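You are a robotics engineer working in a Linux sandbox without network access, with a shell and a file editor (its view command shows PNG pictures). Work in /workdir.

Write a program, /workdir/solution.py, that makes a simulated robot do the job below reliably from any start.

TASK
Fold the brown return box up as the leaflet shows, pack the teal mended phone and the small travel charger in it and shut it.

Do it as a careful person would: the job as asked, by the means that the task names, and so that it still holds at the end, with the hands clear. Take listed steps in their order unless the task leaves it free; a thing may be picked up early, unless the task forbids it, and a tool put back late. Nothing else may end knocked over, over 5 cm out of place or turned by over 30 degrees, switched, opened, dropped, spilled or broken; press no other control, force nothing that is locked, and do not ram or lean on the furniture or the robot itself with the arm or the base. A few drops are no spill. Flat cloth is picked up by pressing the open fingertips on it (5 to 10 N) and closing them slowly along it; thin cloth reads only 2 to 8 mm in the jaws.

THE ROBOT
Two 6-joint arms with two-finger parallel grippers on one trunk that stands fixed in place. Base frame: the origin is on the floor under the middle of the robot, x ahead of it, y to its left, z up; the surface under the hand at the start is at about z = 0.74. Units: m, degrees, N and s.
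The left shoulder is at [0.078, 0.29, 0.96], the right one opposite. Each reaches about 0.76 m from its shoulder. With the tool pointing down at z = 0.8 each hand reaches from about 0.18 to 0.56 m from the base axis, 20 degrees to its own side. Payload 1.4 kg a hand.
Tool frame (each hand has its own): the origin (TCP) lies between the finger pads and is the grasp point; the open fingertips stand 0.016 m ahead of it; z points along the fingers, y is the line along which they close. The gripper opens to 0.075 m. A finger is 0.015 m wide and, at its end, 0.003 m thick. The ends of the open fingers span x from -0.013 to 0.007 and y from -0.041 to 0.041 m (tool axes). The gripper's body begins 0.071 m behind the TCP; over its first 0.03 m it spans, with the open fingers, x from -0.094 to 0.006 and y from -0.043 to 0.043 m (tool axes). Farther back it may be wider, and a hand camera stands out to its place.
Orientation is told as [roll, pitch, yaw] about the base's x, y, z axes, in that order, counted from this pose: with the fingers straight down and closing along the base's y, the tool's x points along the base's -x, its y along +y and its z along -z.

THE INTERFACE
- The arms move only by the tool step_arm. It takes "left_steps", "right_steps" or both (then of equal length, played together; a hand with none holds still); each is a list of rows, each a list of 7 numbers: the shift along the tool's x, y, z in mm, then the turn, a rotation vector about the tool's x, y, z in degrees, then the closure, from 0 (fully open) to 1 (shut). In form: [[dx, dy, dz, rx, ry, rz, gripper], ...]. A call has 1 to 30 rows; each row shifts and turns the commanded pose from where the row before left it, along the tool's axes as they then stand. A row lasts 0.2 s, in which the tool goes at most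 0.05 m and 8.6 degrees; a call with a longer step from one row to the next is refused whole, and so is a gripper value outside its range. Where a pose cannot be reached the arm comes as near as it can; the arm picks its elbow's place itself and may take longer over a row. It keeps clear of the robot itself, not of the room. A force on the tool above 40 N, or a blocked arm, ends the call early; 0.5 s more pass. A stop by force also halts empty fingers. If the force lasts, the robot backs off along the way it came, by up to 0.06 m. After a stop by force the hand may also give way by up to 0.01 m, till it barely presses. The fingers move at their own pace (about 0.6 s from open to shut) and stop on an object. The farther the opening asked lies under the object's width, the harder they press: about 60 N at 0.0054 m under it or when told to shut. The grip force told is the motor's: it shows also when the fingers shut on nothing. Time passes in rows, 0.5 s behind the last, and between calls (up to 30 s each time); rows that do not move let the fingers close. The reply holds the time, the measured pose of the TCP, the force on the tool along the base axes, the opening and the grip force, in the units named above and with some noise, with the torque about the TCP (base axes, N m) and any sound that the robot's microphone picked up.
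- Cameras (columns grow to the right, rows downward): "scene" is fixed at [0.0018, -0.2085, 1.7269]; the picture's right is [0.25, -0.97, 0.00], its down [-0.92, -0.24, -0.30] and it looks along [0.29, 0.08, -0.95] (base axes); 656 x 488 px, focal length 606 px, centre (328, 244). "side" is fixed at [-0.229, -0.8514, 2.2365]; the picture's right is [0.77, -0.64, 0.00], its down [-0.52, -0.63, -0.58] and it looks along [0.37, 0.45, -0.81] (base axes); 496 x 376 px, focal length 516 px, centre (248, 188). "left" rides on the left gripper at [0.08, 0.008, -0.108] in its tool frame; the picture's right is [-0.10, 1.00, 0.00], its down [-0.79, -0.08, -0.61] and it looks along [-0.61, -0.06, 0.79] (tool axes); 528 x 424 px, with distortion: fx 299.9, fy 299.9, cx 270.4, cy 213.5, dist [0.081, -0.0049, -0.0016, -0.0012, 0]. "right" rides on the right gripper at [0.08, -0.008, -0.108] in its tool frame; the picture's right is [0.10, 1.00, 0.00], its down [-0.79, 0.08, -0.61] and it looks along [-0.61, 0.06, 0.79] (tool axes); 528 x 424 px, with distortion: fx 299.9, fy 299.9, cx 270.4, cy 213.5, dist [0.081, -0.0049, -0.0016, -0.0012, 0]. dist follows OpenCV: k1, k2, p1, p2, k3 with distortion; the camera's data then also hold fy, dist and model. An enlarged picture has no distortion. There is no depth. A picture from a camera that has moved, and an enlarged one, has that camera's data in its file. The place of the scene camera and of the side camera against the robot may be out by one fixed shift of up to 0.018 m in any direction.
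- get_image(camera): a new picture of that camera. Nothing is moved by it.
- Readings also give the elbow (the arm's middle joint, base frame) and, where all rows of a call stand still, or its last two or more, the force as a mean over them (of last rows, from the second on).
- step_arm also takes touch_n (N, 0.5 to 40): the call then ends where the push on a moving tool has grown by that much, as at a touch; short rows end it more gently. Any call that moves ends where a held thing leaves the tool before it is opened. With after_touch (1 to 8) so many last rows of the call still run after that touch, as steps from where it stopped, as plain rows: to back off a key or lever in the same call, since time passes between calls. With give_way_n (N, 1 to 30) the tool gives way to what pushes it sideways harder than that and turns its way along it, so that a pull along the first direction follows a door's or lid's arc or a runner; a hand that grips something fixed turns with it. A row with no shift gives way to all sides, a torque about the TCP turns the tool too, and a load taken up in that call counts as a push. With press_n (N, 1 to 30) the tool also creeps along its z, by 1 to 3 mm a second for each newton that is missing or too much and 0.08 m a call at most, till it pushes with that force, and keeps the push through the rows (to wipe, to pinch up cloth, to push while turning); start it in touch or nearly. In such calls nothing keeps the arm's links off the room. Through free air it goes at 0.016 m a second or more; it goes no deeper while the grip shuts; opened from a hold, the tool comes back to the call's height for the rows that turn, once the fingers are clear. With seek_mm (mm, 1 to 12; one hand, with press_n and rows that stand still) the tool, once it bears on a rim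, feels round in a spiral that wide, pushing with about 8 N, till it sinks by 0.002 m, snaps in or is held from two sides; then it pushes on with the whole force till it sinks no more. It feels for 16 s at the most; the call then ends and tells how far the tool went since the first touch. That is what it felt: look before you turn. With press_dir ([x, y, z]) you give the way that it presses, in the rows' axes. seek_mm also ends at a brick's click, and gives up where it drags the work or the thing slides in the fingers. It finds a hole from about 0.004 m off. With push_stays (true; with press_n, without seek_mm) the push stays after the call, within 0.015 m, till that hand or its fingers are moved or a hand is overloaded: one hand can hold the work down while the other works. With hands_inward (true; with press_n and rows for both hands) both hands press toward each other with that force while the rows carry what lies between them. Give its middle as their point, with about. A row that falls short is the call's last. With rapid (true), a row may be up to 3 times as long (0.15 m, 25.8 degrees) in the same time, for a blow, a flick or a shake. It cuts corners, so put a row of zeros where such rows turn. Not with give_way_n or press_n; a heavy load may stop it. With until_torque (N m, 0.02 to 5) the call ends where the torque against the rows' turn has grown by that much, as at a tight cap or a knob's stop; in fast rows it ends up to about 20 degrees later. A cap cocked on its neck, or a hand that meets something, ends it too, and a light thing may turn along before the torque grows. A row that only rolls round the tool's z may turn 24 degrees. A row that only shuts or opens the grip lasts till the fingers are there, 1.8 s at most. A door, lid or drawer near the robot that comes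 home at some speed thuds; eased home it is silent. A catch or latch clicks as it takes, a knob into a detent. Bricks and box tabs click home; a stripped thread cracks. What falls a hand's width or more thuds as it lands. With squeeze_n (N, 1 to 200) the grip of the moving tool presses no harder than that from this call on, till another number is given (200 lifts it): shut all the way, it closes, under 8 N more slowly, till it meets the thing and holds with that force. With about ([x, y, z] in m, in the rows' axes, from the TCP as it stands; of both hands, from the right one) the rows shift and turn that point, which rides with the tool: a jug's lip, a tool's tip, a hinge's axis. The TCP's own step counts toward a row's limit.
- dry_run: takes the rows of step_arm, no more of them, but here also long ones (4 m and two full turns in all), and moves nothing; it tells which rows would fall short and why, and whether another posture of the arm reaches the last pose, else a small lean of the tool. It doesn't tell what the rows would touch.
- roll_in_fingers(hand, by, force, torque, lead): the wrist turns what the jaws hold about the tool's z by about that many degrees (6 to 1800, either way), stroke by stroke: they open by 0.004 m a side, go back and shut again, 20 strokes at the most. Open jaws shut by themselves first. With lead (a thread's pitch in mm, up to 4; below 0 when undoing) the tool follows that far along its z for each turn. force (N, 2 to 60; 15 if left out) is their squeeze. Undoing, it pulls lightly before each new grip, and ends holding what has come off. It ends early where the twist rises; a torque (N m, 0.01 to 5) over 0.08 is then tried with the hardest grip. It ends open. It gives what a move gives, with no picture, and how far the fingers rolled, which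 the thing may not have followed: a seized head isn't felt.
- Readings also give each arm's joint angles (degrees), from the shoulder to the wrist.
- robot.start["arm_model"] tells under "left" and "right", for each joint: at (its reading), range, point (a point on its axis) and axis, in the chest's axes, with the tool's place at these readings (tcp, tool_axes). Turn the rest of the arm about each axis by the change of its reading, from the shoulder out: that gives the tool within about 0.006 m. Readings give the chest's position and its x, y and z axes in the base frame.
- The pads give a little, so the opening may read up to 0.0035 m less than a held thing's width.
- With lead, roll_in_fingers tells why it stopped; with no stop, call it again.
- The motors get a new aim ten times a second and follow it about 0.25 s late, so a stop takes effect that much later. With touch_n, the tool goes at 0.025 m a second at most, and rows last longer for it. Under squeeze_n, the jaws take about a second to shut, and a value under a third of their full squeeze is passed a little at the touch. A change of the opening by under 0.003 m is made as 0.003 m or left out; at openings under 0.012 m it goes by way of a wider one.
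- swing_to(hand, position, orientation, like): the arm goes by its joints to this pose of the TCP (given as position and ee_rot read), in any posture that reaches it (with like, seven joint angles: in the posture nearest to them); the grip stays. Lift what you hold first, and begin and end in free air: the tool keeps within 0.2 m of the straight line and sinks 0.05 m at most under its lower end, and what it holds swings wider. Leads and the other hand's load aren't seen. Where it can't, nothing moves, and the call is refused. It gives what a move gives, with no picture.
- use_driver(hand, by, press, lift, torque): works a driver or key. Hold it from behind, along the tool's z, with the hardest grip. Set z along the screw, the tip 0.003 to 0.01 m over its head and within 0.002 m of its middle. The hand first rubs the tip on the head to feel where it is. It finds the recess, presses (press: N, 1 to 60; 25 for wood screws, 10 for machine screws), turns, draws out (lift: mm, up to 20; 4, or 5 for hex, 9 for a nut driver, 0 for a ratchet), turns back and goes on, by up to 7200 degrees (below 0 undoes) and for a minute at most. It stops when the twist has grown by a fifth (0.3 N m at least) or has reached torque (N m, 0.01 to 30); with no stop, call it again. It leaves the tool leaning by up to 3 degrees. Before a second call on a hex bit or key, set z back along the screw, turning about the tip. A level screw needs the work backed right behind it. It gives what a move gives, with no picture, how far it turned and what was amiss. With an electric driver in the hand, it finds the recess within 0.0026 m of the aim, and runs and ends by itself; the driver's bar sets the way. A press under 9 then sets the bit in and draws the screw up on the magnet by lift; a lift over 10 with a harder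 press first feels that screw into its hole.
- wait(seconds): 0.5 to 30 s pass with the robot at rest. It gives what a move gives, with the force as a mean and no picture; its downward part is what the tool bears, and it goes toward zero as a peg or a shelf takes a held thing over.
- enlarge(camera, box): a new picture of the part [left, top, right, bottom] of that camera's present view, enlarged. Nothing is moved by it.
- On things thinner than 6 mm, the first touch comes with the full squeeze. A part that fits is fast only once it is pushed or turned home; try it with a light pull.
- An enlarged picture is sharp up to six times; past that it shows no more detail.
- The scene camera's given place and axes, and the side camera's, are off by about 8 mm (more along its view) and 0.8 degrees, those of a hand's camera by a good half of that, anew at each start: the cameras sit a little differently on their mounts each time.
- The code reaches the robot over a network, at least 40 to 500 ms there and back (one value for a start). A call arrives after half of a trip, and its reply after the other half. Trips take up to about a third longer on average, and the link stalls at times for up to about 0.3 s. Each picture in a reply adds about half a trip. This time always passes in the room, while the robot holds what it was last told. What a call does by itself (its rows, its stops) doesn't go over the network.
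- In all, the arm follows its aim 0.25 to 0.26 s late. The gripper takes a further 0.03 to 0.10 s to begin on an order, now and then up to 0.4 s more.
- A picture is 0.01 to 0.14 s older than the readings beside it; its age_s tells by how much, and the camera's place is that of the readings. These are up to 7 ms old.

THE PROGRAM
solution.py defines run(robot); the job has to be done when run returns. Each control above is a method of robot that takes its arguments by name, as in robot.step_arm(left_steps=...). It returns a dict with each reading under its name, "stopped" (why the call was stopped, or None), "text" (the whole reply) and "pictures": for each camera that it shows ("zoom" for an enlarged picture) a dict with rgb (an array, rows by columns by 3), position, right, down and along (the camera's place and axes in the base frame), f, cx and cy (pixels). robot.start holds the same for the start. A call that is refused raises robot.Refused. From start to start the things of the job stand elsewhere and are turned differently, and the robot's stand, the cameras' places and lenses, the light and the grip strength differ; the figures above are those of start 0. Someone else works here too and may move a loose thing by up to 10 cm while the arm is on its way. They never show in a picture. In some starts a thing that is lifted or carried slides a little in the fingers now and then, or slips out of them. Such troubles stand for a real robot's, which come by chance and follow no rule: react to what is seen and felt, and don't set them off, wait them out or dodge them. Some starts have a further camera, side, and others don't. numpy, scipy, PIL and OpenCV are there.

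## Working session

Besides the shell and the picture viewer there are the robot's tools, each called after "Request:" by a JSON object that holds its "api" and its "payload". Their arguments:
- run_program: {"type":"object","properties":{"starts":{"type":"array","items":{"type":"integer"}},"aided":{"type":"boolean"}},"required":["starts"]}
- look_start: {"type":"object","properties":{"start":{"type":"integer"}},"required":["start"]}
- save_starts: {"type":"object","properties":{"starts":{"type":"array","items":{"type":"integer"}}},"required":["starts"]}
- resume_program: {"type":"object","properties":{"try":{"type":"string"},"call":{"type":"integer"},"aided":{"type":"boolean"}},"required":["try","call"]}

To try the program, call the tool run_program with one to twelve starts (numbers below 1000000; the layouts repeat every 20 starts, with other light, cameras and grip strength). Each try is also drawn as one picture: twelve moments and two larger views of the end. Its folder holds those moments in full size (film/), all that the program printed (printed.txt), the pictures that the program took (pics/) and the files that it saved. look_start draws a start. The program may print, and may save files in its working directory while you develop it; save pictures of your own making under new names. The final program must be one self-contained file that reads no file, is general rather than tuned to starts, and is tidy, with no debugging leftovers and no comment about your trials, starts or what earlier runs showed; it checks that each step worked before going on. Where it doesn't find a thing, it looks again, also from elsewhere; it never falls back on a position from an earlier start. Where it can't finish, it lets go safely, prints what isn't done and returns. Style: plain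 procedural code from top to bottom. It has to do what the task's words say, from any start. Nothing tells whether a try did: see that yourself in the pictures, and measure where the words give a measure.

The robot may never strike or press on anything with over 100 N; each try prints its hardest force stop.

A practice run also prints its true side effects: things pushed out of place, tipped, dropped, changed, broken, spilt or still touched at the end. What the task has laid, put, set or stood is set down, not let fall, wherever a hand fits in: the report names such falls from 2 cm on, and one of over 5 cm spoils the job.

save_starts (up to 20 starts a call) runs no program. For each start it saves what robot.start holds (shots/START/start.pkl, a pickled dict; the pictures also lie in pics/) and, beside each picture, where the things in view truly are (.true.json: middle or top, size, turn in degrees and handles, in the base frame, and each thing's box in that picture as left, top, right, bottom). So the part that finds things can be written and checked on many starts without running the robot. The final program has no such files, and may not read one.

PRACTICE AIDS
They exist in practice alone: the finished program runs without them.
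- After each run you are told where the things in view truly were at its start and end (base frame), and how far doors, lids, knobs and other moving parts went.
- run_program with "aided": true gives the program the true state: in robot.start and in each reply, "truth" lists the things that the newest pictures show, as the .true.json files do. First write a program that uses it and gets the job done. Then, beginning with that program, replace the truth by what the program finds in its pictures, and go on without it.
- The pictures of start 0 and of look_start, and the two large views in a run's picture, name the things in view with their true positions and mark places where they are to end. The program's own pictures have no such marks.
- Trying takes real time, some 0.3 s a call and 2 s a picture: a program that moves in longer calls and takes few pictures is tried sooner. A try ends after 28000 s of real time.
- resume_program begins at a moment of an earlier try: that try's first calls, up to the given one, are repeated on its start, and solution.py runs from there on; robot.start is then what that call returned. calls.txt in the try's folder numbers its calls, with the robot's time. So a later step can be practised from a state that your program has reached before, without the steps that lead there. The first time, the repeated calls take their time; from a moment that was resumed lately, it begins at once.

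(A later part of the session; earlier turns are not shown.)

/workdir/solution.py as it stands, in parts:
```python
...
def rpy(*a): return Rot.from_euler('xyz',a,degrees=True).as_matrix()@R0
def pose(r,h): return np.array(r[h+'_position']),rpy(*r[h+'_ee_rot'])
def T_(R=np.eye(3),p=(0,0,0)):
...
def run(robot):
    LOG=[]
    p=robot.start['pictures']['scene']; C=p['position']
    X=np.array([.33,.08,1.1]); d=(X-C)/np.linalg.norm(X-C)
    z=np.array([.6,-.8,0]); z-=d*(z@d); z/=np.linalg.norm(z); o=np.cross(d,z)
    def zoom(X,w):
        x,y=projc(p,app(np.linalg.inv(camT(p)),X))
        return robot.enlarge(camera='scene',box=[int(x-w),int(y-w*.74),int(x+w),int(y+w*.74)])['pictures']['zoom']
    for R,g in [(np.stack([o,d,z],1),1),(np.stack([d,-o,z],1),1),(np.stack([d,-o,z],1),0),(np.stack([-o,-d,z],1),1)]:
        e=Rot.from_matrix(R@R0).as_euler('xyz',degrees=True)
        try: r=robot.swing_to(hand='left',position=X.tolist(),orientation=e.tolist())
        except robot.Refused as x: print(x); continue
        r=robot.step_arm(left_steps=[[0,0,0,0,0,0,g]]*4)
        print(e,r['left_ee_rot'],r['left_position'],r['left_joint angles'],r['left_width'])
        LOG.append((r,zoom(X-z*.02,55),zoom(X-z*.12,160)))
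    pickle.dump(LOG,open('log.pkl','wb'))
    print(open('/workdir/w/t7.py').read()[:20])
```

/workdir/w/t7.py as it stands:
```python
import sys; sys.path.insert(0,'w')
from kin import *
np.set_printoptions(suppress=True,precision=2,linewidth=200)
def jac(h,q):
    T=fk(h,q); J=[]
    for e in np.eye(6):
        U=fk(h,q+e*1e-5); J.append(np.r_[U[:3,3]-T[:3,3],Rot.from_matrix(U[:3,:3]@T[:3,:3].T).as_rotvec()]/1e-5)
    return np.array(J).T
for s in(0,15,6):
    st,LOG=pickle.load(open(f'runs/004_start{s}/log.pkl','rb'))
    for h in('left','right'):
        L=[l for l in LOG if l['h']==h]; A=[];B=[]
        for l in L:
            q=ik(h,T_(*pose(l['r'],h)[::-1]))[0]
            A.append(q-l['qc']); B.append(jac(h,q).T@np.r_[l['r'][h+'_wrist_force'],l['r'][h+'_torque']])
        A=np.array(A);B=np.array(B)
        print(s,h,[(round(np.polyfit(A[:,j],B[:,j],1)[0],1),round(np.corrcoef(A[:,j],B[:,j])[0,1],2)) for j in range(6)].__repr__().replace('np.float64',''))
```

```bash
mkdir -p /workdir/src; cd /workdir; cat > src/a_core.py <<'EOF'
import cv2
import numpy as np
from scipy.optimize import least_squares
from scipy.spatial.transform import Rotation

HANDS = ("left", "right")
DEG = np.pi / 180
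UP = np.array([0.0, 0.0, 1.0])
BOARD_Z = 0.746          # the top of the work board; the calibration ties both arms to this plane
CARD = 0.0028            # thickness of the card

S = {}                   # all that the program has learnt so far


class GiveUp(Exception):
    pass


# ---------------------------------------------------------------- poses

def rx(a):
    c, s = np.cos(a), np.sin(a)
    return np.array([[1, 0, 0], [0, c, -s], [0, s, c]])


def ry(a):
    c, s = np.cos(a), np.sin(a)
    return np.array([[c, 0, s], [0, 1, 0], [-s, 0, c]])


def rz(a):
    c, s = np.cos(a), np.sin(a)
    return np.array([[c, -s, 0], [s, c, 0], [0, 0, 1]])


def rot(v):
    return cv2.Rodrigues(np.asarray(v, float))[0]


def rotvec(R):
    return Rotation.from_matrix(R).as_rotvec()


def frame(R=np.eye(3), p=(0, 0, 0)):
    T = np.eye(4)
    T[:3, :3] = R
    T[:3, 3] = p
    return T


def inv(T):
    return frame(T[:3, :3].T, -T[:3, :3].T @ T[:3, 3])


def nudge(x):
    return frame(rot(x[3:]), x[:3])


def carry(T, X):
    return np.asarray(X) @ T[:3, :3].T + T[:3, 3]


def shifted(T, d):
    return frame(T[:3, :3], T[:3, 3] + d)


def unit(v):
    return np.asarray(v, float) / np.linalg.norm(v)


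def norm(v):
    return float(np.linalg.norm(v))


def wrap(a):
    return (a + np.pi) % (2 * np.pi) - np.pi


def yaw_of(T):
    return np.arctan2(T[1, 0], T[0, 0])


def between(A, B, t):
    return frame(A[:3, :3] @ rot(t * rotvec(A[:3, :3].T @ B[:3, :3])), A[:3, 3] + t * (B[:3, 3] - A[:3, 3]))


def tool(fingers, camera_side):
    """Tool axes with the fingers along one direction and the hand camera toward another."""
    z = unit(fingers)
    x = unit(np.asarray(camera_side, float) - z * (z @ camera_side))
    return np.stack([x, np.cross(z, x), z], 1)


# ---------------------------------------------------------------- the arms

ARM_FOOT = {"left": np.array([0.06, 0.3, 0.96]), "right": np.array([0.06, -0.3, 0.96])}
SHOULDER, UPPER_ARM, FOREARM, FOREARM_BEND, WRIST = 0.02, 0.264, 0.2522, 13.76 * DEG, 0.074
TCP = np.array([0.044, 0, 0.1663])                       # from the wrist's middle, tool axes
TIP = frame(p=(0, 0, 0.016))                             # the fingertips, from the TCP
POINT_DOWN = np.diag([-1.0, 1.0, -1.0])
LOWEST = np.array([-120, -30, 22, -86, -84, -115]) * DEG
HIGHEST = np.array([120, 110, 165, 86, 84, 115]) * DEG
STIFFNESS = np.array([80, 80, 80, 10, 10, 10.0])         # N m / rad
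FRICTION = np.array([0.35, 1.2, 0.85, 0.7, 0.7, 0.6]) * DEG   # how far a joint trails its aim
BACKLASH = np.array([0.18, 0.07, 0.05, 0.0, 0.07, 0.1]) * DEG


def links(hand, q):
    """Shoulder, elbow, the wrist's two joints and the TCP's pose at the joint angles q."""
    A = rz(q[0])
    shoulder = ARM_FOOT[hand] + A[:, 0] * SHOULDER
    elbow = shoulder + A @ ry(q[1])[:, 2] * UPPER_ARM
    pitch = elbow + A @ ry(q[1] + q[2] - FOREARM_BEND)[:, 2] * FOREARM
    B = A @ ry(q[1] + q[2] + q[3])
    wrist = pitch + B[:, 2] * WRIST
    R = B @ rx(q[4]) @ rz(q[5])
    return shoulder, elbow, pitch, wrist, frame(R, wrist + R @ TCP)


def forward(hand, q):
    return links(hand, q)[4]


def inverse(hand, T):
    W = T[:3, 3] - T[:3, :3] @ TCP - ARM_FOOT[hand]
    turn = np.arctan2(W[1], W[0])
    W, R = rz(-turn) @ W, rz(-turn) @ T[:3, :3]
    pitch = np.arctan2(R[0, 2], R[2, 2]) % (2 * np.pi)
    M = ry(-pitch) @ R
    x, z = W[0] - SHOULDER - WRIST * np.sin(pitch), W[2] - WRIST * np.cos(pitch)
    bend = np.arccos(np.clip((x * x + z * z - UPPER_ARM ** 2 - FOREARM ** 2) / (2 * UPPER_ARM * FOREARM), -1, 1))
    lift = np.arctan2(x, z) - np.arctan2(FOREARM * np.sin(bend), UPPER_ARM + FOREARM * np.cos(bend))
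    bend += FOREARM_BEND
    return np.array([turn, lift, bend, pitch - lift - bend, np.arctan2(-M[1, 2], M[2, 2]), np.arctan2(-M[0, 1], M[0, 0])])


def foot_error(hand, fix):
    foot = frame(p=ARM_FOOT[hand])
    return foot @ nudge(fix[6:12]) @ inv(foot)


def true_tip(hand, q, side=0.0, fix=None):
    """Where the fingertips truly are at these motor angles; side tells where each joint sits in its play."""
    fix = S[hand]["fix"] if fix is None else fix
    return foot_error(hand, fix) @ forward(hand, q + fix[:6] - BACKLASH * side) @ TIP


def joints_for(hand, T):
    fix = S[hand]["fix"]
    return inverse(hand, inv(foot_error(hand, fix)) @ T @ inv(TIP)) - fix[:6]


def slack(hand, T):
    """How far, in degrees, the nearest joint stays from its end at this pose."""
    q = joints_for(hand, T)
    return min((q - LOWEST).min(), (HIGHEST - q).min()) / DEG


def play_side(hand):
    return np.tanh((S[hand]["aim"] - S[hand]["q"]) / (0.2 * DEG))


def tip(hand):
    return true_tip(hand, S[hand]["q"], play_side(hand))


def tip_jacobian(hand, q):
    p = true_tip(hand, q)[:3, 3]
    return np.stack([true_tip(hand, q + e * 1e-5)[:3, 3] - p for e in np.eye(6)], 1) / 1e-5


def read_pose(reply, hand):
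    R = Rotation.from_euler("xyz", reply[hand + "_ee_rot"], degrees=True).as_matrix() @ POINT_DOWN
    return frame(R, reply[hand + "_position"])


def note(reply):
    S["reply"] = reply
    for hand in HANDS:
        S[hand]["q"] = inverse(hand, read_pose(reply, hand))
        S[hand]["width"] = reply[hand + "_width"]
        if any(key.startswith(hand + " hand out of reach") for key in reply):
            S[hand]["astray"] = True


def swing(hand, T):
    """A free move to an absolute pose, after which the arm's aim is known exactly."""
    q = joints_for(hand, T)
    pose = forward(hand, q)
    angles = Rotation.from_matrix(pose[:3, :3] @ POINT_DOWN).as_euler("xyz", degrees=True)
    note(S["robot"].swing_to(hand=hand, position=pose[:3, 3].tolist(), orientation=angles.tolist()))
    S[hand].update(aim=q, goal=T, astray=False, load=np.zeros(6))


def send(aims, grips=None, **options):
    """Play lists of joint aims, one row each, or more where a row would be too long."""
    count = max(len(a) for a in aims.values())
    rows = {hand: [] for hand in aims}
    for i in range(count):
        ends = {hand: a[min(i, len(a) - 1)] for hand, a in aims.items()}
        steps = [inv(forward(hand, S[hand]["aim"])) @ forward(hand, q) for hand, q in ends.items()]
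        parts = int(max(max(norm(D[:3, 3]) / 0.045, norm(rotvec(D[:3, :3])) / (7.8 * DEG)) for D in steps)) + 1
        for hand, q in ends.items():
            if grips and hand in grips:
                S[hand]["grip"] = grips[hand][min(i, len(grips[hand]) - 1)]
            poses = [forward(hand, a) for a in np.linspace(S[hand]["aim"], q, parts + 1)]
            for A, B in zip(poses, poses[1:]):
                D = inv(A) @ B
                rows[hand].append([*(D[:3, 3] * 1000).tolist(), *(rotvec(D[:3, :3]) / DEG).tolist(), float(S[hand]["grip"])])
            S[hand]["aim"] = q
    for i in range(0, len(next(iter(rows.values()))), 30):
        reply = S["robot"].step_arm(**{hand + "_steps": r[i:i + 30] for hand, r in rows.items()}, **options)
        note(reply)
        if reply["stopped"] or any(S[hand]["astray"] for hand in aims):
            print("!!", reply["stopped"], {k: v for k, v in reply.items() if "out of reach" in k})


def aims_along(hand, poses, forces=None):
    """Joint aims that lead the soft, rubbing joints through these poses while the tips push with these forces."""
    arm = S[hand]
    side = np.clip((arm["aim"] - arm["q"] - arm["load"]) / FRICTION, -1, 1)
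    last, aims = arm["q"], []
    for i, T in enumerate(poses):
        q = joints_for(hand, T)
        arm["load"] = np.zeros(6) if forces is None else tip_jacobian(hand, q).T @ forces[i] / STIFFNESS
        side = np.clip(side + (q - last) / (0.12 * DEG), -1, 1)
        aims.append(np.clip(q + (FRICTION + BACKLASH) * side + arm["load"], LOWEST - DEG, HIGHEST + DEG))
        last = q
    arm["goal"] = poses[-1]
    return aims


def line(A, B, pace=0.02):
    turn = norm(rotvec(A[:3, :3].T @ B[:3, :3]))
    n = int(max(norm(B[:3, 3] - A[:3, 3]) / pace, turn / (7 * DEG))) + 1
    return [between(A, B, (i + 1) / n) for i in range(n)]


def route(hand, stations, pace=0.02):
    poses, last = [], tip(hand)
    for T in stations:
        poses += line(last, T, pace)
        last = T
    return poses


def follow(hand, poses, forces=None, grip=None):
    send({hand: aims_along(hand, poses, forces)}, None if grip is None else {hand: [grip]})


def settle(hand, T=None, within=0.0008, tries=5):
    """Correct the aim until the fingertips rest at T."""
    arm = S[hand]
    T = arm["goal"] = arm["goal"] if T is None else T
    for _ in range(tries):
        if norm(tip(hand)[:3, 3] - T[:3, 3]) < within:
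            return True
        error = joints_for(hand, T) + BACKLASH * play_side(hand) - arm["q"]
        lead = (arm["aim"] - arm["q"] - arm["load"]) * np.sign(error)
        lead = np.sign(error) * np.maximum(lead, 0.75 * FRICTION)
        off = np.abs(error) > np.array([0.06, 0.07, 0.08, 0.15, 0.15, 0.5]) * DEG
        rest = 0.5 * (arm["aim"] - arm["q"] - arm["load"])
        send({hand: [arm["q"] + arm["load"] + np.where(off, lead + error, rest)]})
    return norm(tip(hand)[:3, 3] - T[:3, 3]) < within


def go(hand, *stations, pace=0.03, grip=None, within=None):
    follow(hand, route(hand, stations, pace), grip=grip)
    if within:
        settle(hand, within=within)


def push(hand, force, rows=3):
    """Push with the fingertips from where they are."""
    arm = S[hand]
    load = tip_jacobian(hand, arm["q"]).T @ force / STIFFNESS
    aim = arm["q"] + load + FRICTION * np.clip(load / (0.5 * DEG), -1, 1)
    arm["load"] = load
    send({hand: list(np.linspace(arm["aim"], aim, rows + 1)[1:])})


def set_grip(hand, closure, rows=3, **options):
    send({hand: [S[hand]["aim"]] * rows}, {hand: [closure]}, **options)


def begin(robot):
    S.clear()
    S["robot"] = robot
    for hand in HANDS:
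        S[hand] = dict(fix=FIX_GUESS.copy(), grip=0.0, astray=False, load=np.zeros(6), views=[], apexes=[])
    note(robot.start)
    for hand in HANDS:
        S[hand]["aim"] = S[hand]["q"]
        S[hand]["mount"] = inv(read_pose(robot.start, hand) @ TIP) @ camera_frame(robot.start["pictures"][hand])
EOF
cat > src/b_see.py <<'EOF'


# ---------------------------------------------------------------- the blank (mm; u to its right, v toward the lid)

HALF_OUTLINE = [
    (27.5, -145.3), (30.5, -148.3), (60.5, -148.3), (63, -145.3), (75.8, -145.3), (78.7, -107.7), (79, -102),
    (83.3, -102), (83.3, -68), (82, -62), (82.5, -59), (84.8, -59), (84.8, -109.3), (109.3, -109.3), (119, -89.5),
    (119, -59), (121, -59), (121, 59), (119, 59), (119, 85), (109, 105), (85, 105), (85, 59), (82, 59), (82, 102),
    (78.3, 102), (78.3, 107.3), (83.5, 108.2), (88.3, 111.3), (96.3, 119.5), (102.5, 129), (108.4, 141),
    (108.4, 195.5), (78.3, 208), (78.3, 215), (72.3, 215.5), (60.5, 245.3)]
OUTLINE = np.array(HALF_OUTLINE + [(-u, v) for u, v in HALF_OUTLINE[::-1]]) / 1000


def edge_samples(polygon, step, shortest):
    """Points along a polygon's longer edges, with the outward normals."""
    turn = np.sign(cv2.contourArea(polygon.astype(np.float32), True))
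    points, normals = [], []
    for a, b in zip(polygon, np.roll(polygon, -1, 0)):
        length = norm(b - a)
        if length >= shortest:
            n = max(1, int((length - 0.003) / step))
            for t in (np.arange(n) + 0.5) / n:
                points.append(a + (b - a) * (0.0015 + t * (length - 0.003)) / length)
                normals.append(turn * np.array([b[1] - a[1], a[0] - b[0]]) / length)
    return np.array(points), np.array(normals)


def lying(x, y, yaw):
    return frame(rz(yaw), (x, y, BOARD_Z + CARD / 2))


# ---------------------------------------------------------------- cameras

def camera_frame(picture):
    u, _, v = np.linalg.svd(np.stack([picture["right"], picture["down"], picture["along"]], 1))
    return frame(u @ v, picture["position"])


def pixels(picture, X):
    """Where points given in the camera's own axes fall in the picture."""
    depth = np.maximum(X[..., 2], 1e-3)
    x, y = X[..., 0] / depth, X[..., 1] / depth
    if picture.get("dist") is not None:
        k1, k2, p1, p2, k3 = picture["dist"]
        r2 = np.minimum(x * x + y * y, 4)
        k = 1 + r2 * (k1 + r2 * (k2 + r2 * k3))
        x, y = x * k + 2 * p1 * x * y + p2 * (r2 + 2 * x * x), y * k + p1 * (r2 + 2 * y * y) + 2 * p2 * x * y
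    return np.stack([picture["cx"] + picture["f"] * x, picture["cy"] + picture.get("fy", picture["f"]) * y], -1)


def project(picture, X):
    return pixels(picture, carry(inv(picture["pose"]), X))


def hand_camera(hand, q, side, fix=None):
    fix = S[hand]["fix"] if fix is None else fix
    return true_tip(hand, q, side, fix) @ S[hand]["mount"] @ nudge(fix[12:18])


def look(camera):
    picture = dict(S["robot"].get_image(camera=camera)["pictures"][camera])
    if camera in HANDS:
        picture.update(hand=camera, q=S[camera]["q"], side=play_side(camera), width=S[camera]["width"])
        picture["pose"] = hand_camera(camera, picture["q"], picture["side"])
    else:
        picture["pose"] = camera_frame(picture) @ nudge(S.get("scene_fix", np.zeros(6)))
    picture["hidden"] = robot_mask(picture)
    return picture


def look_closely(points):
    """An enlarged part of the scene camera's view that holds these points."""
    view = S["scene"]
    spots = project(view, points)
    middle, half = (spots.max(0) + spots.min(0)) / 2, (spots.max(0) - spots.min(0)) / 2 + 8
    size = np.array(view["rgb"].shape[1::-1])
    half = size * np.clip((half / size).max(), 1 / 12, 0.5)
    middle = np.clip(middle, half, size - half)
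    box = [int(v) for v in (*(middle - half), *(middle + half))]
    picture = dict(S["robot"].enlarge(camera="scene", box=box)["pictures"]["zoom"])
    picture["pose"] = camera_frame(picture) @ nudge(S.get("scene_fix", np.zeros(6)))
    picture["hidden"] = robot_mask(picture)
    return picture


def corners(xs, ys, zs):
    return np.array([(x, y, z) for x in xs for y in ys for z in zs]) / 1000


def hand_shapes(width):
    """Convex pieces of a gripper, in the axes of its fingertips."""
    shapes = []
    for s in (-1, 1):
        half = width * 500
        cuts = [corners((back, 7), (s * half, s * (half + thick)), (-depth,))
                for depth, back, thick in ((0, -6, 2.5), (29, -32, 8), (52, -55, 18), (77, -98, 28), (90, -98, 28))]
        shapes += [np.vstack(pair) for pair in zip(cuts, cuts[1:])]
    return shapes + [corners((-98, 10), (-48 - width * 100, 48 + width * 100), (-82, -112))]


def arm_shapes(hand):
    """Convex pieces of a whole arm as it stands, in the base frame."""
    T = tip(hand)
    shapes = [carry(T, s) for s in hand_shapes(S[hand]["width"])]
    shapes += [carry(T, corners((-80, -8), (-36, 36), (-110, -165))), carry(T, corners((-20, 80), (-2, 18), (-117, -133))),
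               carry(T, corners((72, 112), (-20, 24), (-106, -146)))]
    joints = links(hand, S[hand]["q"])[:4]
    ball = np.vstack([corners((-577, 577), (-577, 577), (-577, 577)), np.eye(3), -np.eye(3)])
    for a, b, radius in zip(joints, joints[1:], (0.06, 0.055, 0.065)):
        shapes.append(np.vstack([a + ball * radius, b + ball * radius]))
    return shapes


def robot_mask(picture):
    """The part of a picture that the robot may cover."""
    mask = np.zeros(picture["rgb"].shape[:2], np.uint8)
    for hand in HANDS:
        shapes = arm_shapes(hand)
        for shape in shapes[:9] if picture.get("hand") == hand else shapes:
            X = carry(inv(picture["pose"]), shape)
            if (X[:, 2] > 0.01).sum() > 2:
                spots = np.clip(pixels(picture, X[X[:, 2] > 0.01]), -5000, 5000)
                cv2.fillConvexPoly(mask, cv2.convexHull(spots.astype(np.int32)), 1)
    grow = 9 if S.get("calibrated") else 31
    return cv2.dilate(mask, np.ones((grow, grow), np.uint8)) > 0


def sample(image, spots):
    spots = spots.astype(np.float32)
    return cv2.remap(image, spots[..., 0], spots[..., 1], cv2.INTER_LINEAR, borderValue=(np.nan,) * 3)


def brownness(picture):
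    rgb = cv2.GaussianBlur(picture["rgb"].astype(np.float32), (0, 0), 0.7)
    return rgb[..., 0] - rgb[..., 2]


def steepest_fall(image, spots, normals, reach):
    """How far along each normal the image falls most steeply, and by how much."""
    steps = np.arange(-reach - 1, reach + 1.01, 0.5)
    profile = sample(image, spots[:, None] + steps[None, :, None] * normals[:, None])
    fall = profile[:, :-4] - profile[:, 4:]
    seen = np.isfinite(fall[:, fall.shape[1] // 2])
    fall = np.nan_to_num(fall)
    i, k = np.arange(len(fall)), np.clip(fall.argmax(1), 1, fall.shape[1] - 2)
    a, b, c = fall[i, k - 1], fall[i, k], fall[i, k + 1]
    return steps[2:-2][k] + 0.5 * np.clip(0.5 * (a - c) / np.minimum(a - 2 * b + c, -1e-6), -1, 1), b * seen


def from_above(picture, image, xs, ys, z):
    """The image as a map of the plane at height z: rows along x, columns along y."""
    x, y = np.meshgrid(xs, ys, indexing="ij")
    X = carry(inv(picture["pose"]), np.stack([x, y, np.full_like(x, z)], -1))
    spots = pixels(picture, X)
    spots[X[..., 2] < 0.02] = -9
    return sample(image, spots)


def warmth(picture):
    rgb = cv2.GaussianBlur(picture["rgb"].astype(np.float32), (0, 0), 0.8)
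    return (rgb[..., 0] - rgb[..., 2]) / (rgb[..., 0] + rgb[..., 2] + 10)


def search_blank(picture):
    """The best match of the blank's outline on the table, and how clearly it stands out."""
    cell, half = 0.005, 56
    xs, ys = np.arange(-0.1, 1.0, cell), np.arange(-0.5, 0.75, cell)
    image = warmth(picture)
    image[picture["hidden"]] = np.nan
    view = from_above(picture, image, xs, ys, BOARD_Z + CARD)
    known = np.isfinite(view).astype(np.float32)
    view = np.nan_to_num(view)
    best = (-1, None)
    for yaw in np.arange(0, 360, 5) * DEG:
        inside = np.zeros((2 * half + 1,) * 2, np.uint8)
        cv2.fillPoly(inside, [np.int32(((OUTLINE @ rz(yaw)[:2, :2].T)[:, ::-1] / cell + half) * 16)], 1, shift=4)
        around = cv2.dilate(inside, np.ones((9, 9), np.uint8)) - inside
        rim = inside - cv2.erode(inside, np.ones((9, 9), np.uint8))
        means = []
        for part in (rim, around):
            part = part.astype(np.float32) / part.sum()
            share = cv2.matchTemplate(known, part, cv2.TM_CCORR)
            means.append(cv2.matchTemplate(view, part, cv2.TM_CCORR) / np.maximum(share, 0.01))
        score = (means[0] - means[1]) * np.sqrt(np.clip(share, 0, 1)) * (share > 0.4)
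        i, j = np.unravel_index(score.argmax(), score.shape)
        if score[i, j] > best[0]:
            best = (score[i, j], lying(xs[i + half], ys[j + half], yaw))
    return best


def fit_blank(picture, guess, reaches=(30, 20, 10, 5, 3, 3)):
    """The flat blank's pose in the camera's axes, by its outline, with the weight that it deserves."""
    points, normals = edge_samples(OUTLINE, 0.003, 0.008)
    keep = (np.abs(np.abs(points[:, 0]) - 0.0835) > 0.0035) | (np.abs(points[:, 1]) > 0.11)
    points, normals = points[keep], np.c_[normals[keep], np.zeros(keep.sum())]
    image = brownness(picture)
    image[picture["hidden"]] = np.nan
    first = pose = inv(picture["pose"]) @ guess
    for reach in reaches:
        facing = ((inv(pose)[:2, 3] - points) * normals[:, :2]).sum(1) > 0
        X = np.c_[points, np.where(facing, -CARD / 2, CARD / 2)]
        spots = pixels(picture, carry(pose, X))
        along = pixels(picture, carry(pose, X + np.cross(UP, normals) * 0.001)) - spots
        across = along[:, ::-1] * (1, -1) / np.maximum(np.linalg.norm(along, axis=1), 1e-9)[:, None]
        across *= np.sign((across * (pixels(picture, carry(pose, X + normals * 0.001)) - spots)).sum(1))[:, None]
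        offset, fall = steepest_fall(image, spots, across, reach)
        good = (fall > 8) & (carry(pose, X)[:, 2] > 0.02)
        if good.sum() < 40:
            return None
        X, across, found = X[good], across[good], (spots + offset[:, None] * across)[good]
        for _ in range(4):
            misses = [((pixels(picture, carry(pose @ nudge(x), X)) - found) * across).sum(1)
                      for x in np.vstack([np.zeros(6), np.eye(6) * 1e-5])]
            miss, J = misses[0], (np.array(misses[1:]) - misses[0]).T / 1e-5
            weight = 1 / (1 + (miss / max(0.5, reach / 6)) ** 2) ** (2 if reach < 8 else 1)
            H = J.T @ (J * weight[:, None])
            prior = np.diag([1e3, 1e3, 1e3, 1e3, 1e3, 1e2]) * reach ** 2
            moved = inv(first) @ pose
            pull = prior @ np.r_[moved[:3, 3], rotvec(moved[:3, :3])]
            pose = pose @ nudge(-np.linalg.solve(H + prior, J.T @ (weight * miss) + pull))
    close = np.abs(miss) < 1
    if close.sum() < 50 or close.mean() < 0.7:
        return None
    return pose, np.linalg.inv(H + np.eye(6))


def find_apexes(picture):
    """The corners of the two open fingertips, where they show against the card."""
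    image = brownness(picture)
    card = np.percentile(image, 90)
    found = []
    for s in (-1, 1):
        T = inv(S[picture["hand"]]["mount"])
        guess = pixels(picture, carry(T, np.array([APEX * (1, s, 1), APEX * (1, s, 1) + (0, s * 0.0044, -0.024)])))
        x, y = guess[0].astype(int)
        dark = (image[y - 50:y + 60, x - 45:x + 45] < 0.55 * card).astype(np.uint8)
        count, labels = cv2.connectedComponents(cv2.morphologyEx(dark, cv2.MORPH_OPEN, np.ones((4, 4), np.uint8)))
        finger = labels == np.bincount(labels[-1], minlength=count + 1)[1:].argmax() + 1
        rows, columns = np.nonzero(finger)
        if not len(rows) or not 10 < rows.min() < 90 or finger[rows.min() + 6].sum() > 22:
            return None
        top = np.array([columns[rows <= rows.min() + 1].mean() + x - 45, rows.min() + y - 50.0])
        down = unit(guess[1] - guess[0])
        out = s * np.array([down[1], -down[0]])
        edge = top + np.arange(7, 26)[:, None] * down
        offset, fall = steepest_fall(-image, edge, np.tile(out, (len(edge), 1)), 6)
        slope, side = np.polyfit(np.arange(7, 26), offset, 1)
        end, fall_end = steepest_fall(-image, top + (side - np.arange(2, 4.1))[:, None] * out, np.tile(-down, (3, 1)), 4)
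        if fall.min() < 0.2 * card or fall_end.min() < 0.15 * card or abs(slope) > 0.15:
            return None
        found.append(top + side * out - end.mean() * down)
    return np.array(found)


# ---------------------------------------------------------------- calibration

APEX = np.array([0.005, 0.0406, -0.0003])      # outer corner of an open fingertip on the camera's side
# Per arm: joint zeros, shift and tilt of its foot, shift and turn of its camera on the mount.
FIX_GUESS = np.r_[np.zeros(10), -1.0 * DEG, np.zeros(7)]
FIX_SPREAD = np.r_[np.array([1, 1, 1, 3, 3, 3]) * DEG, [0.005] * 3, np.array([0.2, 0.3, 0.05]) * DEG,
                   [0.006] * 3, [0.4 * DEG] * 3]
SCENE_SPREAD = np.r_[[0.012] * 3, [0.8 * DEG] * 3]
VIEW_NOISE = np.diag(np.r_[[0.0005] * 3, [0.1 * DEG] * 3] ** 2)


def use_view(picture, reaches=(30, 20, 10, 5, 3, 3)):
    """Add a picture of the flat blank to what the calibration goes by."""
    fit = fit_blank(picture, S["box"], reaches)
    if fit is None:
        return False
    hand = picture.get("hand")
    view = dict(seen=fit[0], weight=np.linalg.cholesky(np.linalg.inv(fit[1] + VIEW_NOISE)).T, spell=len(S["spells"]) - 1)
    if hand:
        S[hand]["views"].append(dict(view, q=picture["q"], side=picture["side"]))
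        apexes = find_apexes(picture) if picture["width"] > 0.074 else None
        if apexes is not None:
            S[hand]["apexes"].append(apexes)
            S[hand]["lens"] = {k: picture[k] for k in ("f", "fy", "cx", "cy", "dist") if k in picture}
    else:
        S["scene_views"].append(dict(view, pose=camera_frame(picture)))
    return True


def calibrate():
    """Find the errors of both arms and of the cameras, and the blank's places, that explain all views best."""
    def unpack(x):
        fixes = {hand: FIX_GUESS + FIX_SPREAD * x[18 * i:18 * i + 18] for i, hand in enumerate(HANDS)}
        return fixes, SCENE_SPREAD * x[36:42], [lying(*p) for p in x[42:].reshape(-1, 3) * 0.01]

    def misfit(view, camera, box):
        D = inv(view["seen"]) @ inv(camera) @ box
        return view["weight"] @ np.r_[D[:3, 3], cv2.Rodrigues(D[:3, :3])[0].ravel()]

    def misfits(x):
        fixes, scene, boxes = unpack(x)
        out = [misfit(v, v["pose"] @ nudge(scene), boxes[v["spell"]]) for v in S["scene_views"]]
        for hand in HANDS:
            out += [misfit(v, hand_camera(hand, v["q"], v["side"], fixes[hand]), boxes[v["spell"]]) for v in S[hand]["views"]]
            if S[hand]["apexes"]:
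                X = carry(inv(S[hand]["mount"] @ nudge(fixes[hand][12:])), [APEX * (1, -1, 1), APEX])
                out.append((pixels(S[hand]["lens"], X) - np.median(S[hand]["apexes"], 0)).ravel() / 0.4)
        return np.concatenate(out + [x[:42]])

    start = np.r_[S["errors"], np.ravel([(*T[:2, 3], yaw_of(T)) for T in S["spells"]]) * 100]
    result = least_squares(misfits, start, loss="soft_l1", f_scale=2.0, xtol=1e-5, ftol=1e-4, max_nfev=25)
    fixes, S["scene_fix"], S["spells"] = unpack(result.x)
    S["errors"], S["box"] = result.x[:42], S["spells"][-1]
    S["scene"]["pose"] = camera_frame(S["scene"]) @ nudge(S["scene_fix"])
    for hand in HANDS:
        S[hand]["fix"] = fixes[hand]
    return result.fun


def viewpoint(hand, target, R, distance):
    """The fingertips' pose from which the hand camera has the target just ahead of the fingers."""
    return frame(R, target - R @ (S[hand]["mount"][:3, 3] + distance * unit([-0.48, 0, 0.88])))


def park(hand):
    return frame(tool(-UP, [-1, 0, 0]), (0.22, 0.46 if hand == "left" else -0.46, 0.96))
EOF
cat > src/dev.py <<'EOF'


# ---------------------------------------------------------------- development only
import pickle, time, os
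np.set_printoptions(suppress=True, precision=1, linewidth=200)


class Counted:
    def __init__(self, robot, n=0):
        self.robot, self.n, self.start, self.Refused, self.last = robot, n, robot.start, robot.Refused, robot.start

    def __getattr__(self, name):
        def call(**kw):
            self.n += 1
            self.last = getattr(self.robot, name)(**kw)
            return self.last
        return call


def ckpt(name):
    pickle.dump(({k: v for k, v in S.items() if k != "robot"}, S["robot"].n), open(f"ck_{name}.pkl", "wb"))
    print(f"== ckpt {name} call {S['robot'].n} t={S['reply']['time_s']}")


def restore(robot, path):
    state, n = pickle.load(open(path, "rb"))
    S.clear(); S.update(state); S["robot"] = Counted(robot, n)


def truth():
    return {t["name"].replace("brown return box", "").strip() or "box": t for t in S["robot"].last.get("truth", [])}


def tell(label="", *hands):
    t = truth()
    s = label
    for h in hands:
        s += f" {h[0]}tip {carry(inv(S['box']), tip(h)[:3, 3]) * 1000} F {np.array(S['reply'][h + '_wrist_force'])}"
    if "box" in t: s += f" box {t['box']['centre']} {t['box']['yaw']} tilt {t['box']['tilt']}"
    s += " | " + ", ".join(f"{k} {v['now']:.0f}" for k, v in t.items() if "now" in v and abs(v["now"]) > 0.9)
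    snd = {k: v for k, v in S["reply"].items() if "sound" in k or "hear" in k}
    print(s, snd or "")


def keep(name, picture):
    pickle.dump((picture, truth(), {k: S[k] for k in ("box", "angles") if k in S}), open(f"p_{name}.pkl", "wb"))
    cv2.imwrite(f"p_{name}.png", picture["rgb"][..., ::-1])


def snap(name, r=0.15, c=None):
    c = S["box"][:3, 3] if c is None else c
    keep(name, look_closely(c + corners((-r * 700, r * 700), (-r * 700, r * 700), (0, 40))))
EOF
cat > src/e_cal.py <<'EOF'


def survey(hand, plan):
    middle = carry(S["box"], (0, 0.02, 0))
    heading = np.arctan2(*(middle - ARM_FOOT[hand])[1::-1])
    for i, (pitch, roll, turn, distance) in enumerate(plan):
        for extra in range(0, 40, 5):
            R = rz(heading) @ ry(-(pitch + extra) * DEG) @ rx(roll * DEG) @ POINT_DOWN @ rz(turn * DEG)
            T = viewpoint(hand, middle, R, distance)
            if slack(hand, T) > 3: break
        else:
            continue
        a = S[hand]["aim"]; b = joints_for(hand, T)
        n = int(np.abs(b - a).max() / (6 * DEG)) + 1
        send({hand: list(np.linspace(a, b, n + 1)[1:]) + [b] * 2})
        p = look(hand)
        ok = use_view(p)
        print(hand, i, extra, ok, len(S[hand]["apexes"]), S[hand]["apexes"][-1:] and S[hand]["apexes"][-1].ravel())
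        if i == 0: calibrate()


def startup(robot):
    begin(Counted(robot))
    for hand in HANDS:
        swing(hand, park(hand))
    S["scene"] = look("scene")
    score, S["box"] = search_blank(S["scene"])
    print("blank", score, S["box"][:3, 3] * 1000, yaw_of(S["box"]) / DEG)
    S.update(spells=[S["box"]], scene_views=[], errors=np.zeros(42))
    print(use_view(look_closely(carry(S["box"], np.c_[OUTLINE * 1.1, 0 * OUTLINE[:, 0]]))))
    calibrate()
    plan = [(5, 0, 0, .36), (0, 0, 60, .3), (25, 25, 50, .26), (30, 0, 0, .2), (25, -25, -50, .26), (0, 0, -60, .28), (0, 0, 0, .22)]
    for hand in HANDS:
        survey(hand, plan)
        go(hand, shifted(tip(hand), UP * .08), park(hand))
    t = time.process_time()
    r = calibrate()
    S["calibrated"] = True
    print("cal", time.process_time() - t, np.sqrt((r ** 2).mean()), np.abs(r).max(), S["errors"], S["box"][:3, 3] * 1000, yaw_of(S["box"]) / DEG)
    ckpt("cal")
EOF
cat > src/x.py <<'EOF'


def run(robot):
    startup(robot)
    B = S["box"]
    # touch tests
    for hand, spot in (("left", (0, 0, 0)), ("right", (0.05, 0, 0))):
        c = carry(B, spot)
        sg = 1 if hand == "left" else -1
        for z, x in (((0, 0, -1), (-1, 0, 0)), ((0, -.6 * sg, -1), (-1, 0, 0)), ((.6, 0, -1), (-1, 0, 0)), ((0, -.6 * sg, -1), (0, sg, 0))):
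            R = tool(z, x)
            T = frame(R, c + UP * 0.012)
            if slack(hand, T) < 2:
                print("skip", slack(hand, T)); continue
            n = S["robot"].n
            go(hand, shifted(T, UP * .05), T, grip=1)
            e = (tip(hand)[:3, 3] - T[:3, 3]) * 1000
            settle(hand)
            print(hand, z, "first", e, "then", (tip(hand)[:3, 3] - T[:3, 3]) * 1000, S["robot"].n - n)
            go(hand, shifted(T, -UP * .011), pace=.004); tell(" down", hand)
            for f in (2, 5, 10):
                push(hand, -UP * f); tell(f" {f}", hand)
                print("      dq", (S[hand]["aim"] - S[hand]["q"]) / DEG, S[hand]["load"] / DEG)
            go(hand, shifted(T, UP * .04))
        go(hand, shifted(T, UP * .15), park(hand))
EOF
cat > mk.sh <<'EOF'
#!/bin/bash
cd /workdir/src; cat "$@" > ../solution.py; python3 -m py_compile ../solution.py
EOF
chmod +x mk.sh; ./mk.sh a_core.py b_see.py dev.py e_cal.py x.py
cat > w/t11.py <<'EOF'
import sys,json,time
exec(open('/workdir/solution.py').read())
for s in range(20):
    st=pickle.load(open(f'shots/{s}/start.pkl','rb'))
    class Rb: start=st; Refused=Exception
    begin(Rb)
    p=dict(st['pictures']['scene']); p['pose']=camera_frame(p); p['hidden']=robot_mask(p)
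    T={t['name']:t for c in ('scene','side','left','right') for t in json.load(open(f'shots/{s}/pics/000_{c}.true.json'))['things']}
    b=T['brown return box']; t=time.time(); sc,B=search_blank(p); t=time.time()-t
    f=fit_blank(p,B,(10,5,3,2))
    print(s,round(float(sc),3),(B[:2,3]-b['centre'][:2])*1000,round(wrap(yaw_of(B)-b['yaw']*DEG)/DEG),round(t,1),f is not None)
EOF
python3 w/t11.py
```

```text
Traceback (most recent call last):
  File "/workdir/w/t11.py", line 9, in <module>
    b=T['brown return box']; t=time.time(); sc,B=search_blank(p); t=time.time()-t
                                                 ~~~~~~~~~~~~^^^
  File "<string>", line 476, in search_blank
cv2.error: OpenCV(4.12.0) /io/opencv/modules/imgproc/src/templmatch.cpp:1168: error: (-215:Assertion failed) (depth == CV_8U || depth == CV_32F) && type == _templ.type() && _img.dims() <= 2 in function 'matchTemplate'
```

```bash
cd /workdir; sed -i 's|part = part.astype(np.float32) / part.sum()|part = (part / part.sum()).astype(np.float32)|' src/b_see.py; ./mk.sh a_core.py b_see.py dev.py e_cal.py x.py; python3 w/t11.py
```

```text
0 0.17 [-16.  -9.] -1 0.1 True
1 0.198 [-8.  5.] 0 0.1 True
2 0.202 [  0. -17.] 0 0.1 True
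3 0.152 [-10.  -3.] 1 0.1 True
4 0.195 [-12. -16.] 0 0.1 True
5 0.206 [-6. 11.] 1 0.1 True
6 0.189 [10.  2.] 2 0.1 True
7 0.182 [ -2. -15.] -2 0.1 True
8 0.188 [-1. -5.] 1 0.1 True
9 0.194 [10. 18.] -2 0.1 True
10 0.161 [-7. -6.] 0 0.1 True
11 0.173 [12.  6.] -2 0.1 True
12 0.196 [6. 2.] 3 0.1 True
13 0.205 [-18. -10.] 1 0.1 True
14 0.192 [9. 3.] 2 0.1 True
15 0.2 [ -3. -27.] -2 0.1 True
16 0.189 [13. 17.] -2 0.1 True
17 0.156 [10. -2.] -1 0.1 True
18 0.186 [-6.  1.] 1 0.1 True
19 0.194 [-2. 11.] 0 0.1 True
```

Request:
{"api": "run_program", "payload": {"starts": [6], "aided": true}}

```text
start 6: the program ran to its end; ended at 167 s after 111 calls; force stops 0; side effects: none; picture: runs/006_start6/film.png
truly, at the start (base frame, m): brown return box middle [0.405, 0.143, 0.747], turned -92.0 degrees; teal mended phone middle [0.484, -0.181, 0.754], turned -107.0 degrees; brown return box inside top [0.407, 0.143, 0.749], turned -92.0 degrees; small travel charger middle [0.29, -0.237, 0.757], turned 96.0 degrees; brown return box left front ear middle [0.327, 0.247, 0.747], turned to -0.0 degrees (shut 90.0, open 0.0); brown return box left side middle [0.409, 0.244, 0.747], turned to -0.0 degrees (shut 90.0, open 0.0); brown return box inner wall middle [0.278, 0.148, 0.747], turned to 0.0 degrees (shut 90.0, open 0.0); brown return box left back ear middle [0.489, 0.241, 0.747], turned to 0.0 degrees (shut 90.0, open 0.0); brown return box wall top middle [0.301, 0.147, 0.747], turned to 0.0 degrees (shut 90.0, open 0.0); brown return box front wall middle [0.324, 0.146, 0.747], turned to -0.0 degrees (shut 90.0, open 0.0)
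truly, at the end (base frame, m): brown return box middle [0.404, 0.142, 0.747], turned -92.0 degrees; teal mended phone middle [0.484, -0.181, 0.754], turned -107.0 degrees; brown return box inside top [0.406, 0.142, 0.749], turned -92.0 degrees; small travel charger middle [0.29, -0.237, 0.757], turned 96.0 degrees; brown return box left front ear middle [0.326, 0.246, 0.747], turned to -0.0 degrees (shut 90.0, open 0.0); brown return box left side middle [0.408, 0.243, 0.747], turned to -0.0 degrees (shut 90.0, open 0.0); brown return box inner wall middle [0.278, 0.147, 0.747], turned to -0.0 degrees (shut 90.0, open 0.0); brown return box wall top middle [0.3, 0.146, 0.747], turned to -0.0 degrees (shut 90.0, open 0.0); brown return box front wall middle [0.323, 0.146, 0.747], turned to 0.0 degrees (shut 90.0, open 0.0); brown return box left back ear middle [0.489, 0.24, 0.747], turned to -0.0 degrees (shut 90.0, open 0.0)
truly, parts that move: brown return box left front ear turns from 90 (shut) to 0 (open) degrees: -0 at the start, -0 to -0 on the way, -0 at the end; brown return box left side turns from 90 (shut) to 0 (open) degrees: -0 at the start, -0 to -0 on the way, -0 at the end; brown return box inner wall turns from 90 (shut) to 0 (open) degrees: 0 at the start, 0 to 0 on the way, -0 at the end; brown return box left back ear turns from 90 (shut) to 0 (open) degrees: 0 at the start, 0 to 0 on the way, -0 at the end; brown return box wall top turns from 90 (shut) to 0 (open) degrees: 0 at the start, 0 to 0 on the way, -0 at the end; brown return box front wall turns from 90 (shut) to 0 (open) degrees: -0 at the start, -0 to -0 on the way, 0 at the end; brown return box right front ear turns from 90 (shut) to 0 (open) degrees: -0 at the start, -0 to -0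 on the way, 0 at the end; brown return box right side turns from 90 (shut) to 0 (open) degrees: 0 at the start, 0 to 0 on the way, 0 at the end
1] then [ 1.4 -0.3  1.3] 6
 down ltip [-0.6 -2.6  2.9] F [-1.   0.3  4.2] box [0.405, 0.143, 0.747] -92.0 tilt 0 |  
 2 ltip [-0.3 -3.   2.8] F [ 0.8 -0.2  5.2] box [0.405, 0.143, 0.747] -92.0 tilt 0 |  
      dq [ 0.1  1.7  0.7  0.8 -1.3  0.1] [-0.   0.5  0.3  0.3 -0.6  0. ]
 5 ltip [-1.9 -3.3  2.3] F [ 1.5 -1.1  6.8] box [0.405, 0.143, 0.747] -92.0 tilt 0 |  
      dq [-0.   2.5  1.5  1.3 -2.  -0. ] [-0.   1.3  0.7  0.7 -1.5  0. ]
 10 ltip [-4.2 -3.2  1.5] F [-0.3 -0.5 16.4] box [0.405, 0.143, 0.747] -92.0 tilt 0 |  
      dq [-0.2  3.6  2.3  1.9 -3.6 -0.1] [-0.   2.5  1.5  1.4 -3.   0. ]
skip -7.566808665172678
right (0, 0.6, -1) first [-5.8 -1.4 -2.6] then [ 0.  -0.8 -0.6] 6
 down rtip [52.7 -2.6  0.7] F [-2.  -2.4  1.6] box [0.405, 0.143, 0.747] -92.0 tilt 0 |  
 2 rtip [53.  -2.6  0.3] F [0.5 0.1 2.6] box [0.405, 0.143, 0.747] -92.0 tilt 0 |  
      dq [ 0.1  1.9  1.   1.1  1.6 -0.3] [ 0.   0.7  0.4  0.5  1.1 -0.3]
 5 rtip [53.7 -2.5 -1.1] F [0.6 0.7 6.7] box [0.405, 0.143, 0.747] -92.0 tilt 0 |  
      dq [ 0.   3.   1.6  2.1  3.  -1.2] [ 0.   1.8  1.   1.2  2.7 -0.6]
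 10 rtip [55.9 -1.7 -2.3] F [-0.7 -1.7 13.5] box [0.405, 0.143, 0.747] -92.0 tilt 0 |  
      dq [ 0.2  4.7  2.7  3.   5.9 -1.7] [ 0.1  3.5  1.9  2.5  5.4 -1.3]
right (0.6, 0, -1) first [-9.6 -2.  -6. ] then [ 0.8 -0.2  1.7] 6
 down rtip [49.6  0.4  2.9] F [0.1 0.3 0.5] box [0.405, 0.143, 0.747] -92.0 tilt 0 |  
 2 rtip [49.5 -0.3  2.5] F [1.  0.2 3.1] box [0.405, 0.143, 0.747] -92.0 tilt 0 |  
      dq [ 0.   1.8  1.2  1.2 -1.1  0. ] [ 0.   0.7  0.4  0.7 -0.5  0. ]
 5 rtip [49.8 -1.2  1.7] F [ 0.3 -0.4  6.8] box [0.405, 0.143, 0.747] -92.0 tilt 0 |  
      dq [ 0.   3.   1.7  2.4 -1.9  0.1] [ 0.   1.8  1.   1.7 -1.2  0. ]
 10 rtip [51.5 -1.9  0.5] F [ 0.7 -1.8 13.3] box [0.405, 0.143, 0.747] -92.0 tilt 0 |  
      dq [ 0.1  4.7  2.9  3.6 -2.9  0. ] [ 0.1  3.6  2.1  3.3 -2.4  0. ]
right (0, 0.6, -1) first [-6.2 -6.4 -5.4] then [-0.6 -0.6 -1.2] 6
 down rtip [49.1 -1.7  2.8] F [ 0.2 -0.2  1.7] box [0.405, 0.143, 0.747] -92.0 tilt 0 |  
 2 rtip [49.6 -1.4  2.1] F [0.2 0.  4.1] box [0.405, 0.143, 0.747] -92.0 tilt 0 |  
      dq [0.  1.8 1.2 1.4 0.8 0. ] [ 0.   0.7  0.4  0.8  0.4 -0. ]
 5 rtip [50.6 -1.3  1.5] F [ 0.6 -0.3  9.2] box [0.405, 0.143, 0.747] -92.0 tilt 0 |  
      dq [0.  3.  1.7 2.6 1.5 0. ] [ 0.   1.8  1.   1.9  1.  -0. ]
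 10 rtip [52.4 -1.3  0.5] F [ 0.6 -0.5 11.7] box [0.405, 0.143, 0.747] -92.0 tilt 0 |  
      dq [0.1 4.8 2.8 4.3 2.4 0. ] [ 0.1  3.6  2.1  3.7  2.1 -0. ]
```

```bash
cd /workdir; head -42 runs/006_start6/printed.txt | cut -c1-330
```

```text
blank 0.1890731 [415.  145.  747.4] -90.00000000000001
True
left 0 0 True 0 []
left 1 0 True 1 [181.9 173.4 358.2 158.6]
left 2 0 True 2 [181.8 173.3 358.4 158.5]
left 3 0 True 3 [181.8 173.4 358.2 158.5]
left 4 0 True 3 [181.8 173.4 358.2 158.5]
left 5 0 True 3 [181.8 173.4 358.2 158.5]
left 6 0 True 4 [181.6 173.4 358.  158.5]
right 0 5 False 0 []
right 1 15 True 0 []
right 2 0 True 0 []
right 3 0 True 0 []
right 4 0 True 0 []
right 5 10 True 0 []
right 6 15 True 1 [198.  175.1 354.4 188.3]
cal 0.8135235890000001 0.9720340255561853 8.629522951181343 [ 0.4  0.6  0.  -0.4 -0.1  0.8  0.3 -0.4 -0.4  0.2  0.6  0.   0.1  1.1  0.8  0.8 -0.3 -0.6  0.4  0.8 -0.7 -0.9 -0.1 -0.9 -0.4  0.2 -0.8 -0.7  0.   0.  -0.4 -0.2 -2.3 -0.9 -0.3 -0.2 -0.3 -0.   0.5
 -0.1  0.3  0. ] [412.6 146.3 747.4] -91.93440045666492
== ckpt cal call 34 t=60.2
left (0, 0, -1) first [-7.7  0.8 -1.6] then [-1.2  0.6 -0.7] 6
 down ltip [-0.9 -1.3  0.7] F [-1.3 -0.1  0.4] box [0.405, 0.143, 0.747] -92.0 tilt 0 |  
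 2 ltip [-0.7 -0.2 -0.3] F [-0.5  0.3  2.6] box [0.405, 0.143, 0.747] -92.0 tilt 0 |  
      dq [-0.1  1.6  0.6 -0.8 -0.3 -0.1] [-0.   0.5  0.2 -0.5 -0.2 -0. ]
 5 ltip [-0.2 -0.6 -0.7] F [ 1.7 -0.6  9.2] box [0.405, 0.143, 0.747] -92.0 tilt 0 |  
      dq [ 0.   2.5  1.3 -1.7 -0.9  0. ] [-0.   1.3  0.6 -1.2 -0.4 -0. ]
 10 ltip [-1.1 -0.1 -1.3] F [ 1.9 -1.4 14.1] box [0.405, 0.143, 0.747] -92.0 tilt 0 |  
      dq [-0.1  3.7  2.1 -3.1 -1.5 -0.1] [-0.   2.6  1.2 -2.4 -0.9 -0. ]
left (0, -0.6, -1) first [-6.6  4.2 -4.2] then [-1.8 -0.6  0.1] 6
 down ltip [-1.  -0.9  0.9] F [-1.7  0.   1. ] box [0.405, 0.143, 0.747] -92.0 tilt 0 |  
 2 ltip [-1.3  1.3  0.7] F [ 0.6 -0.5  2.6] box [0.405, 0.143, 0.747] -92.0 tilt 0 |  
      dq [ 0.   1.6  0.7 -0.4 -1.7  0.5] [-0.   0.5  0.2 -0.3 -1.1  0.3]
 5 ltip [-1.8  1.  -0.4] F [1.  0.6 8.6] box [0.405, 0.143, 0.747] -92.0 tilt 0 |  
      dq [ 0.   2.5  1.2 -1.1 -3.3  1.3] [-0.   1.3  0.6 -0.7 -2.8  0.6]
 10 ltip [-2.1  0.7 -1.2] F [ 1.6  2.1 15.3] box [0.405, 0.143, 0.747] -92.0 tilt 0 |  
      dq [-0.   3.7  1.9 -1.9 -6.2  1.8] [-0.   2.5  1.2 -1.3 -5.6  1.3]
left (0.6, 0, -1) first [-13.9   6.1  -8.3] then [0.5 0.4 0.1] 4
 down ltip [-1.7 -5.4  2.8] F [-2.2  0.6  6.4] box [0.405, 0.143, 0.747] -92.0 tilt 0 |  
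 2 ltip [-1.6 -5.9  2.8] F [-1.5 -0.1  8.7] box [0.405, 0.143, 0.747] -92.0 tilt 0 |  
      dq [-0.   1.7  0.9  1.5  0.6 -0. ] [-0.   0.5  0.3  0.9  0.3 -0. ]
 5 ltip [-1.7 -6.6  2.4] F [-0.3 -0.2  9.8] box [0.405, 0.143, 0.747] -92.0 tilt 0 |  
      dq [-0.   2.5  1.6  3.   1.3 -0.1] [-0.   1.3  0.8  2.3  0.7 -0. ]
 10 ltip [-2.3 -8.   1.4] F [ 0.2  0.6 13.6] box [0.405, 0.143, 0.747] -92.0 tilt 0 |  
```

```bash
cd /workdir; cat > src/x.py <<'EOF'


def run(robot):
    restore(robot, "/workdir/runs/006_start6/ck_cal.pkl")
    h = "left"
    T = frame(tool((.2, -.2, -1), (-1, 0, 0)), (.38, .15, .85))
    go(h, T)
    q0 = joints_for(h, T)
    np.set_printoptions(precision=2)
    def pr(l): print(l, "aim", (S[h]["aim"] - q0) / DEG, "q", (S[h]["q"] - q0) / DEG, S["reply"]["time_s"])
    pr("go")
    for i in range(3): send({h: [S[h]["aim"]]}); pr("hold")
    for d in (3, -3):
        send({h: [q0 + d * DEG]}); pr(d)
        for i in range(2): send({h: [S[h]["aim"]]}); pr("hold")
    for d in np.r_[np.arange(-2, 2.1, .25), np.arange(1.5, -2.1, -.25)]:
        send({h: [q0 + d * DEG]}); pr("step")
EOF
./mk.sh a_core.py b_see.py dev.py e_cal.py x.py
```

```text
(no output)
```

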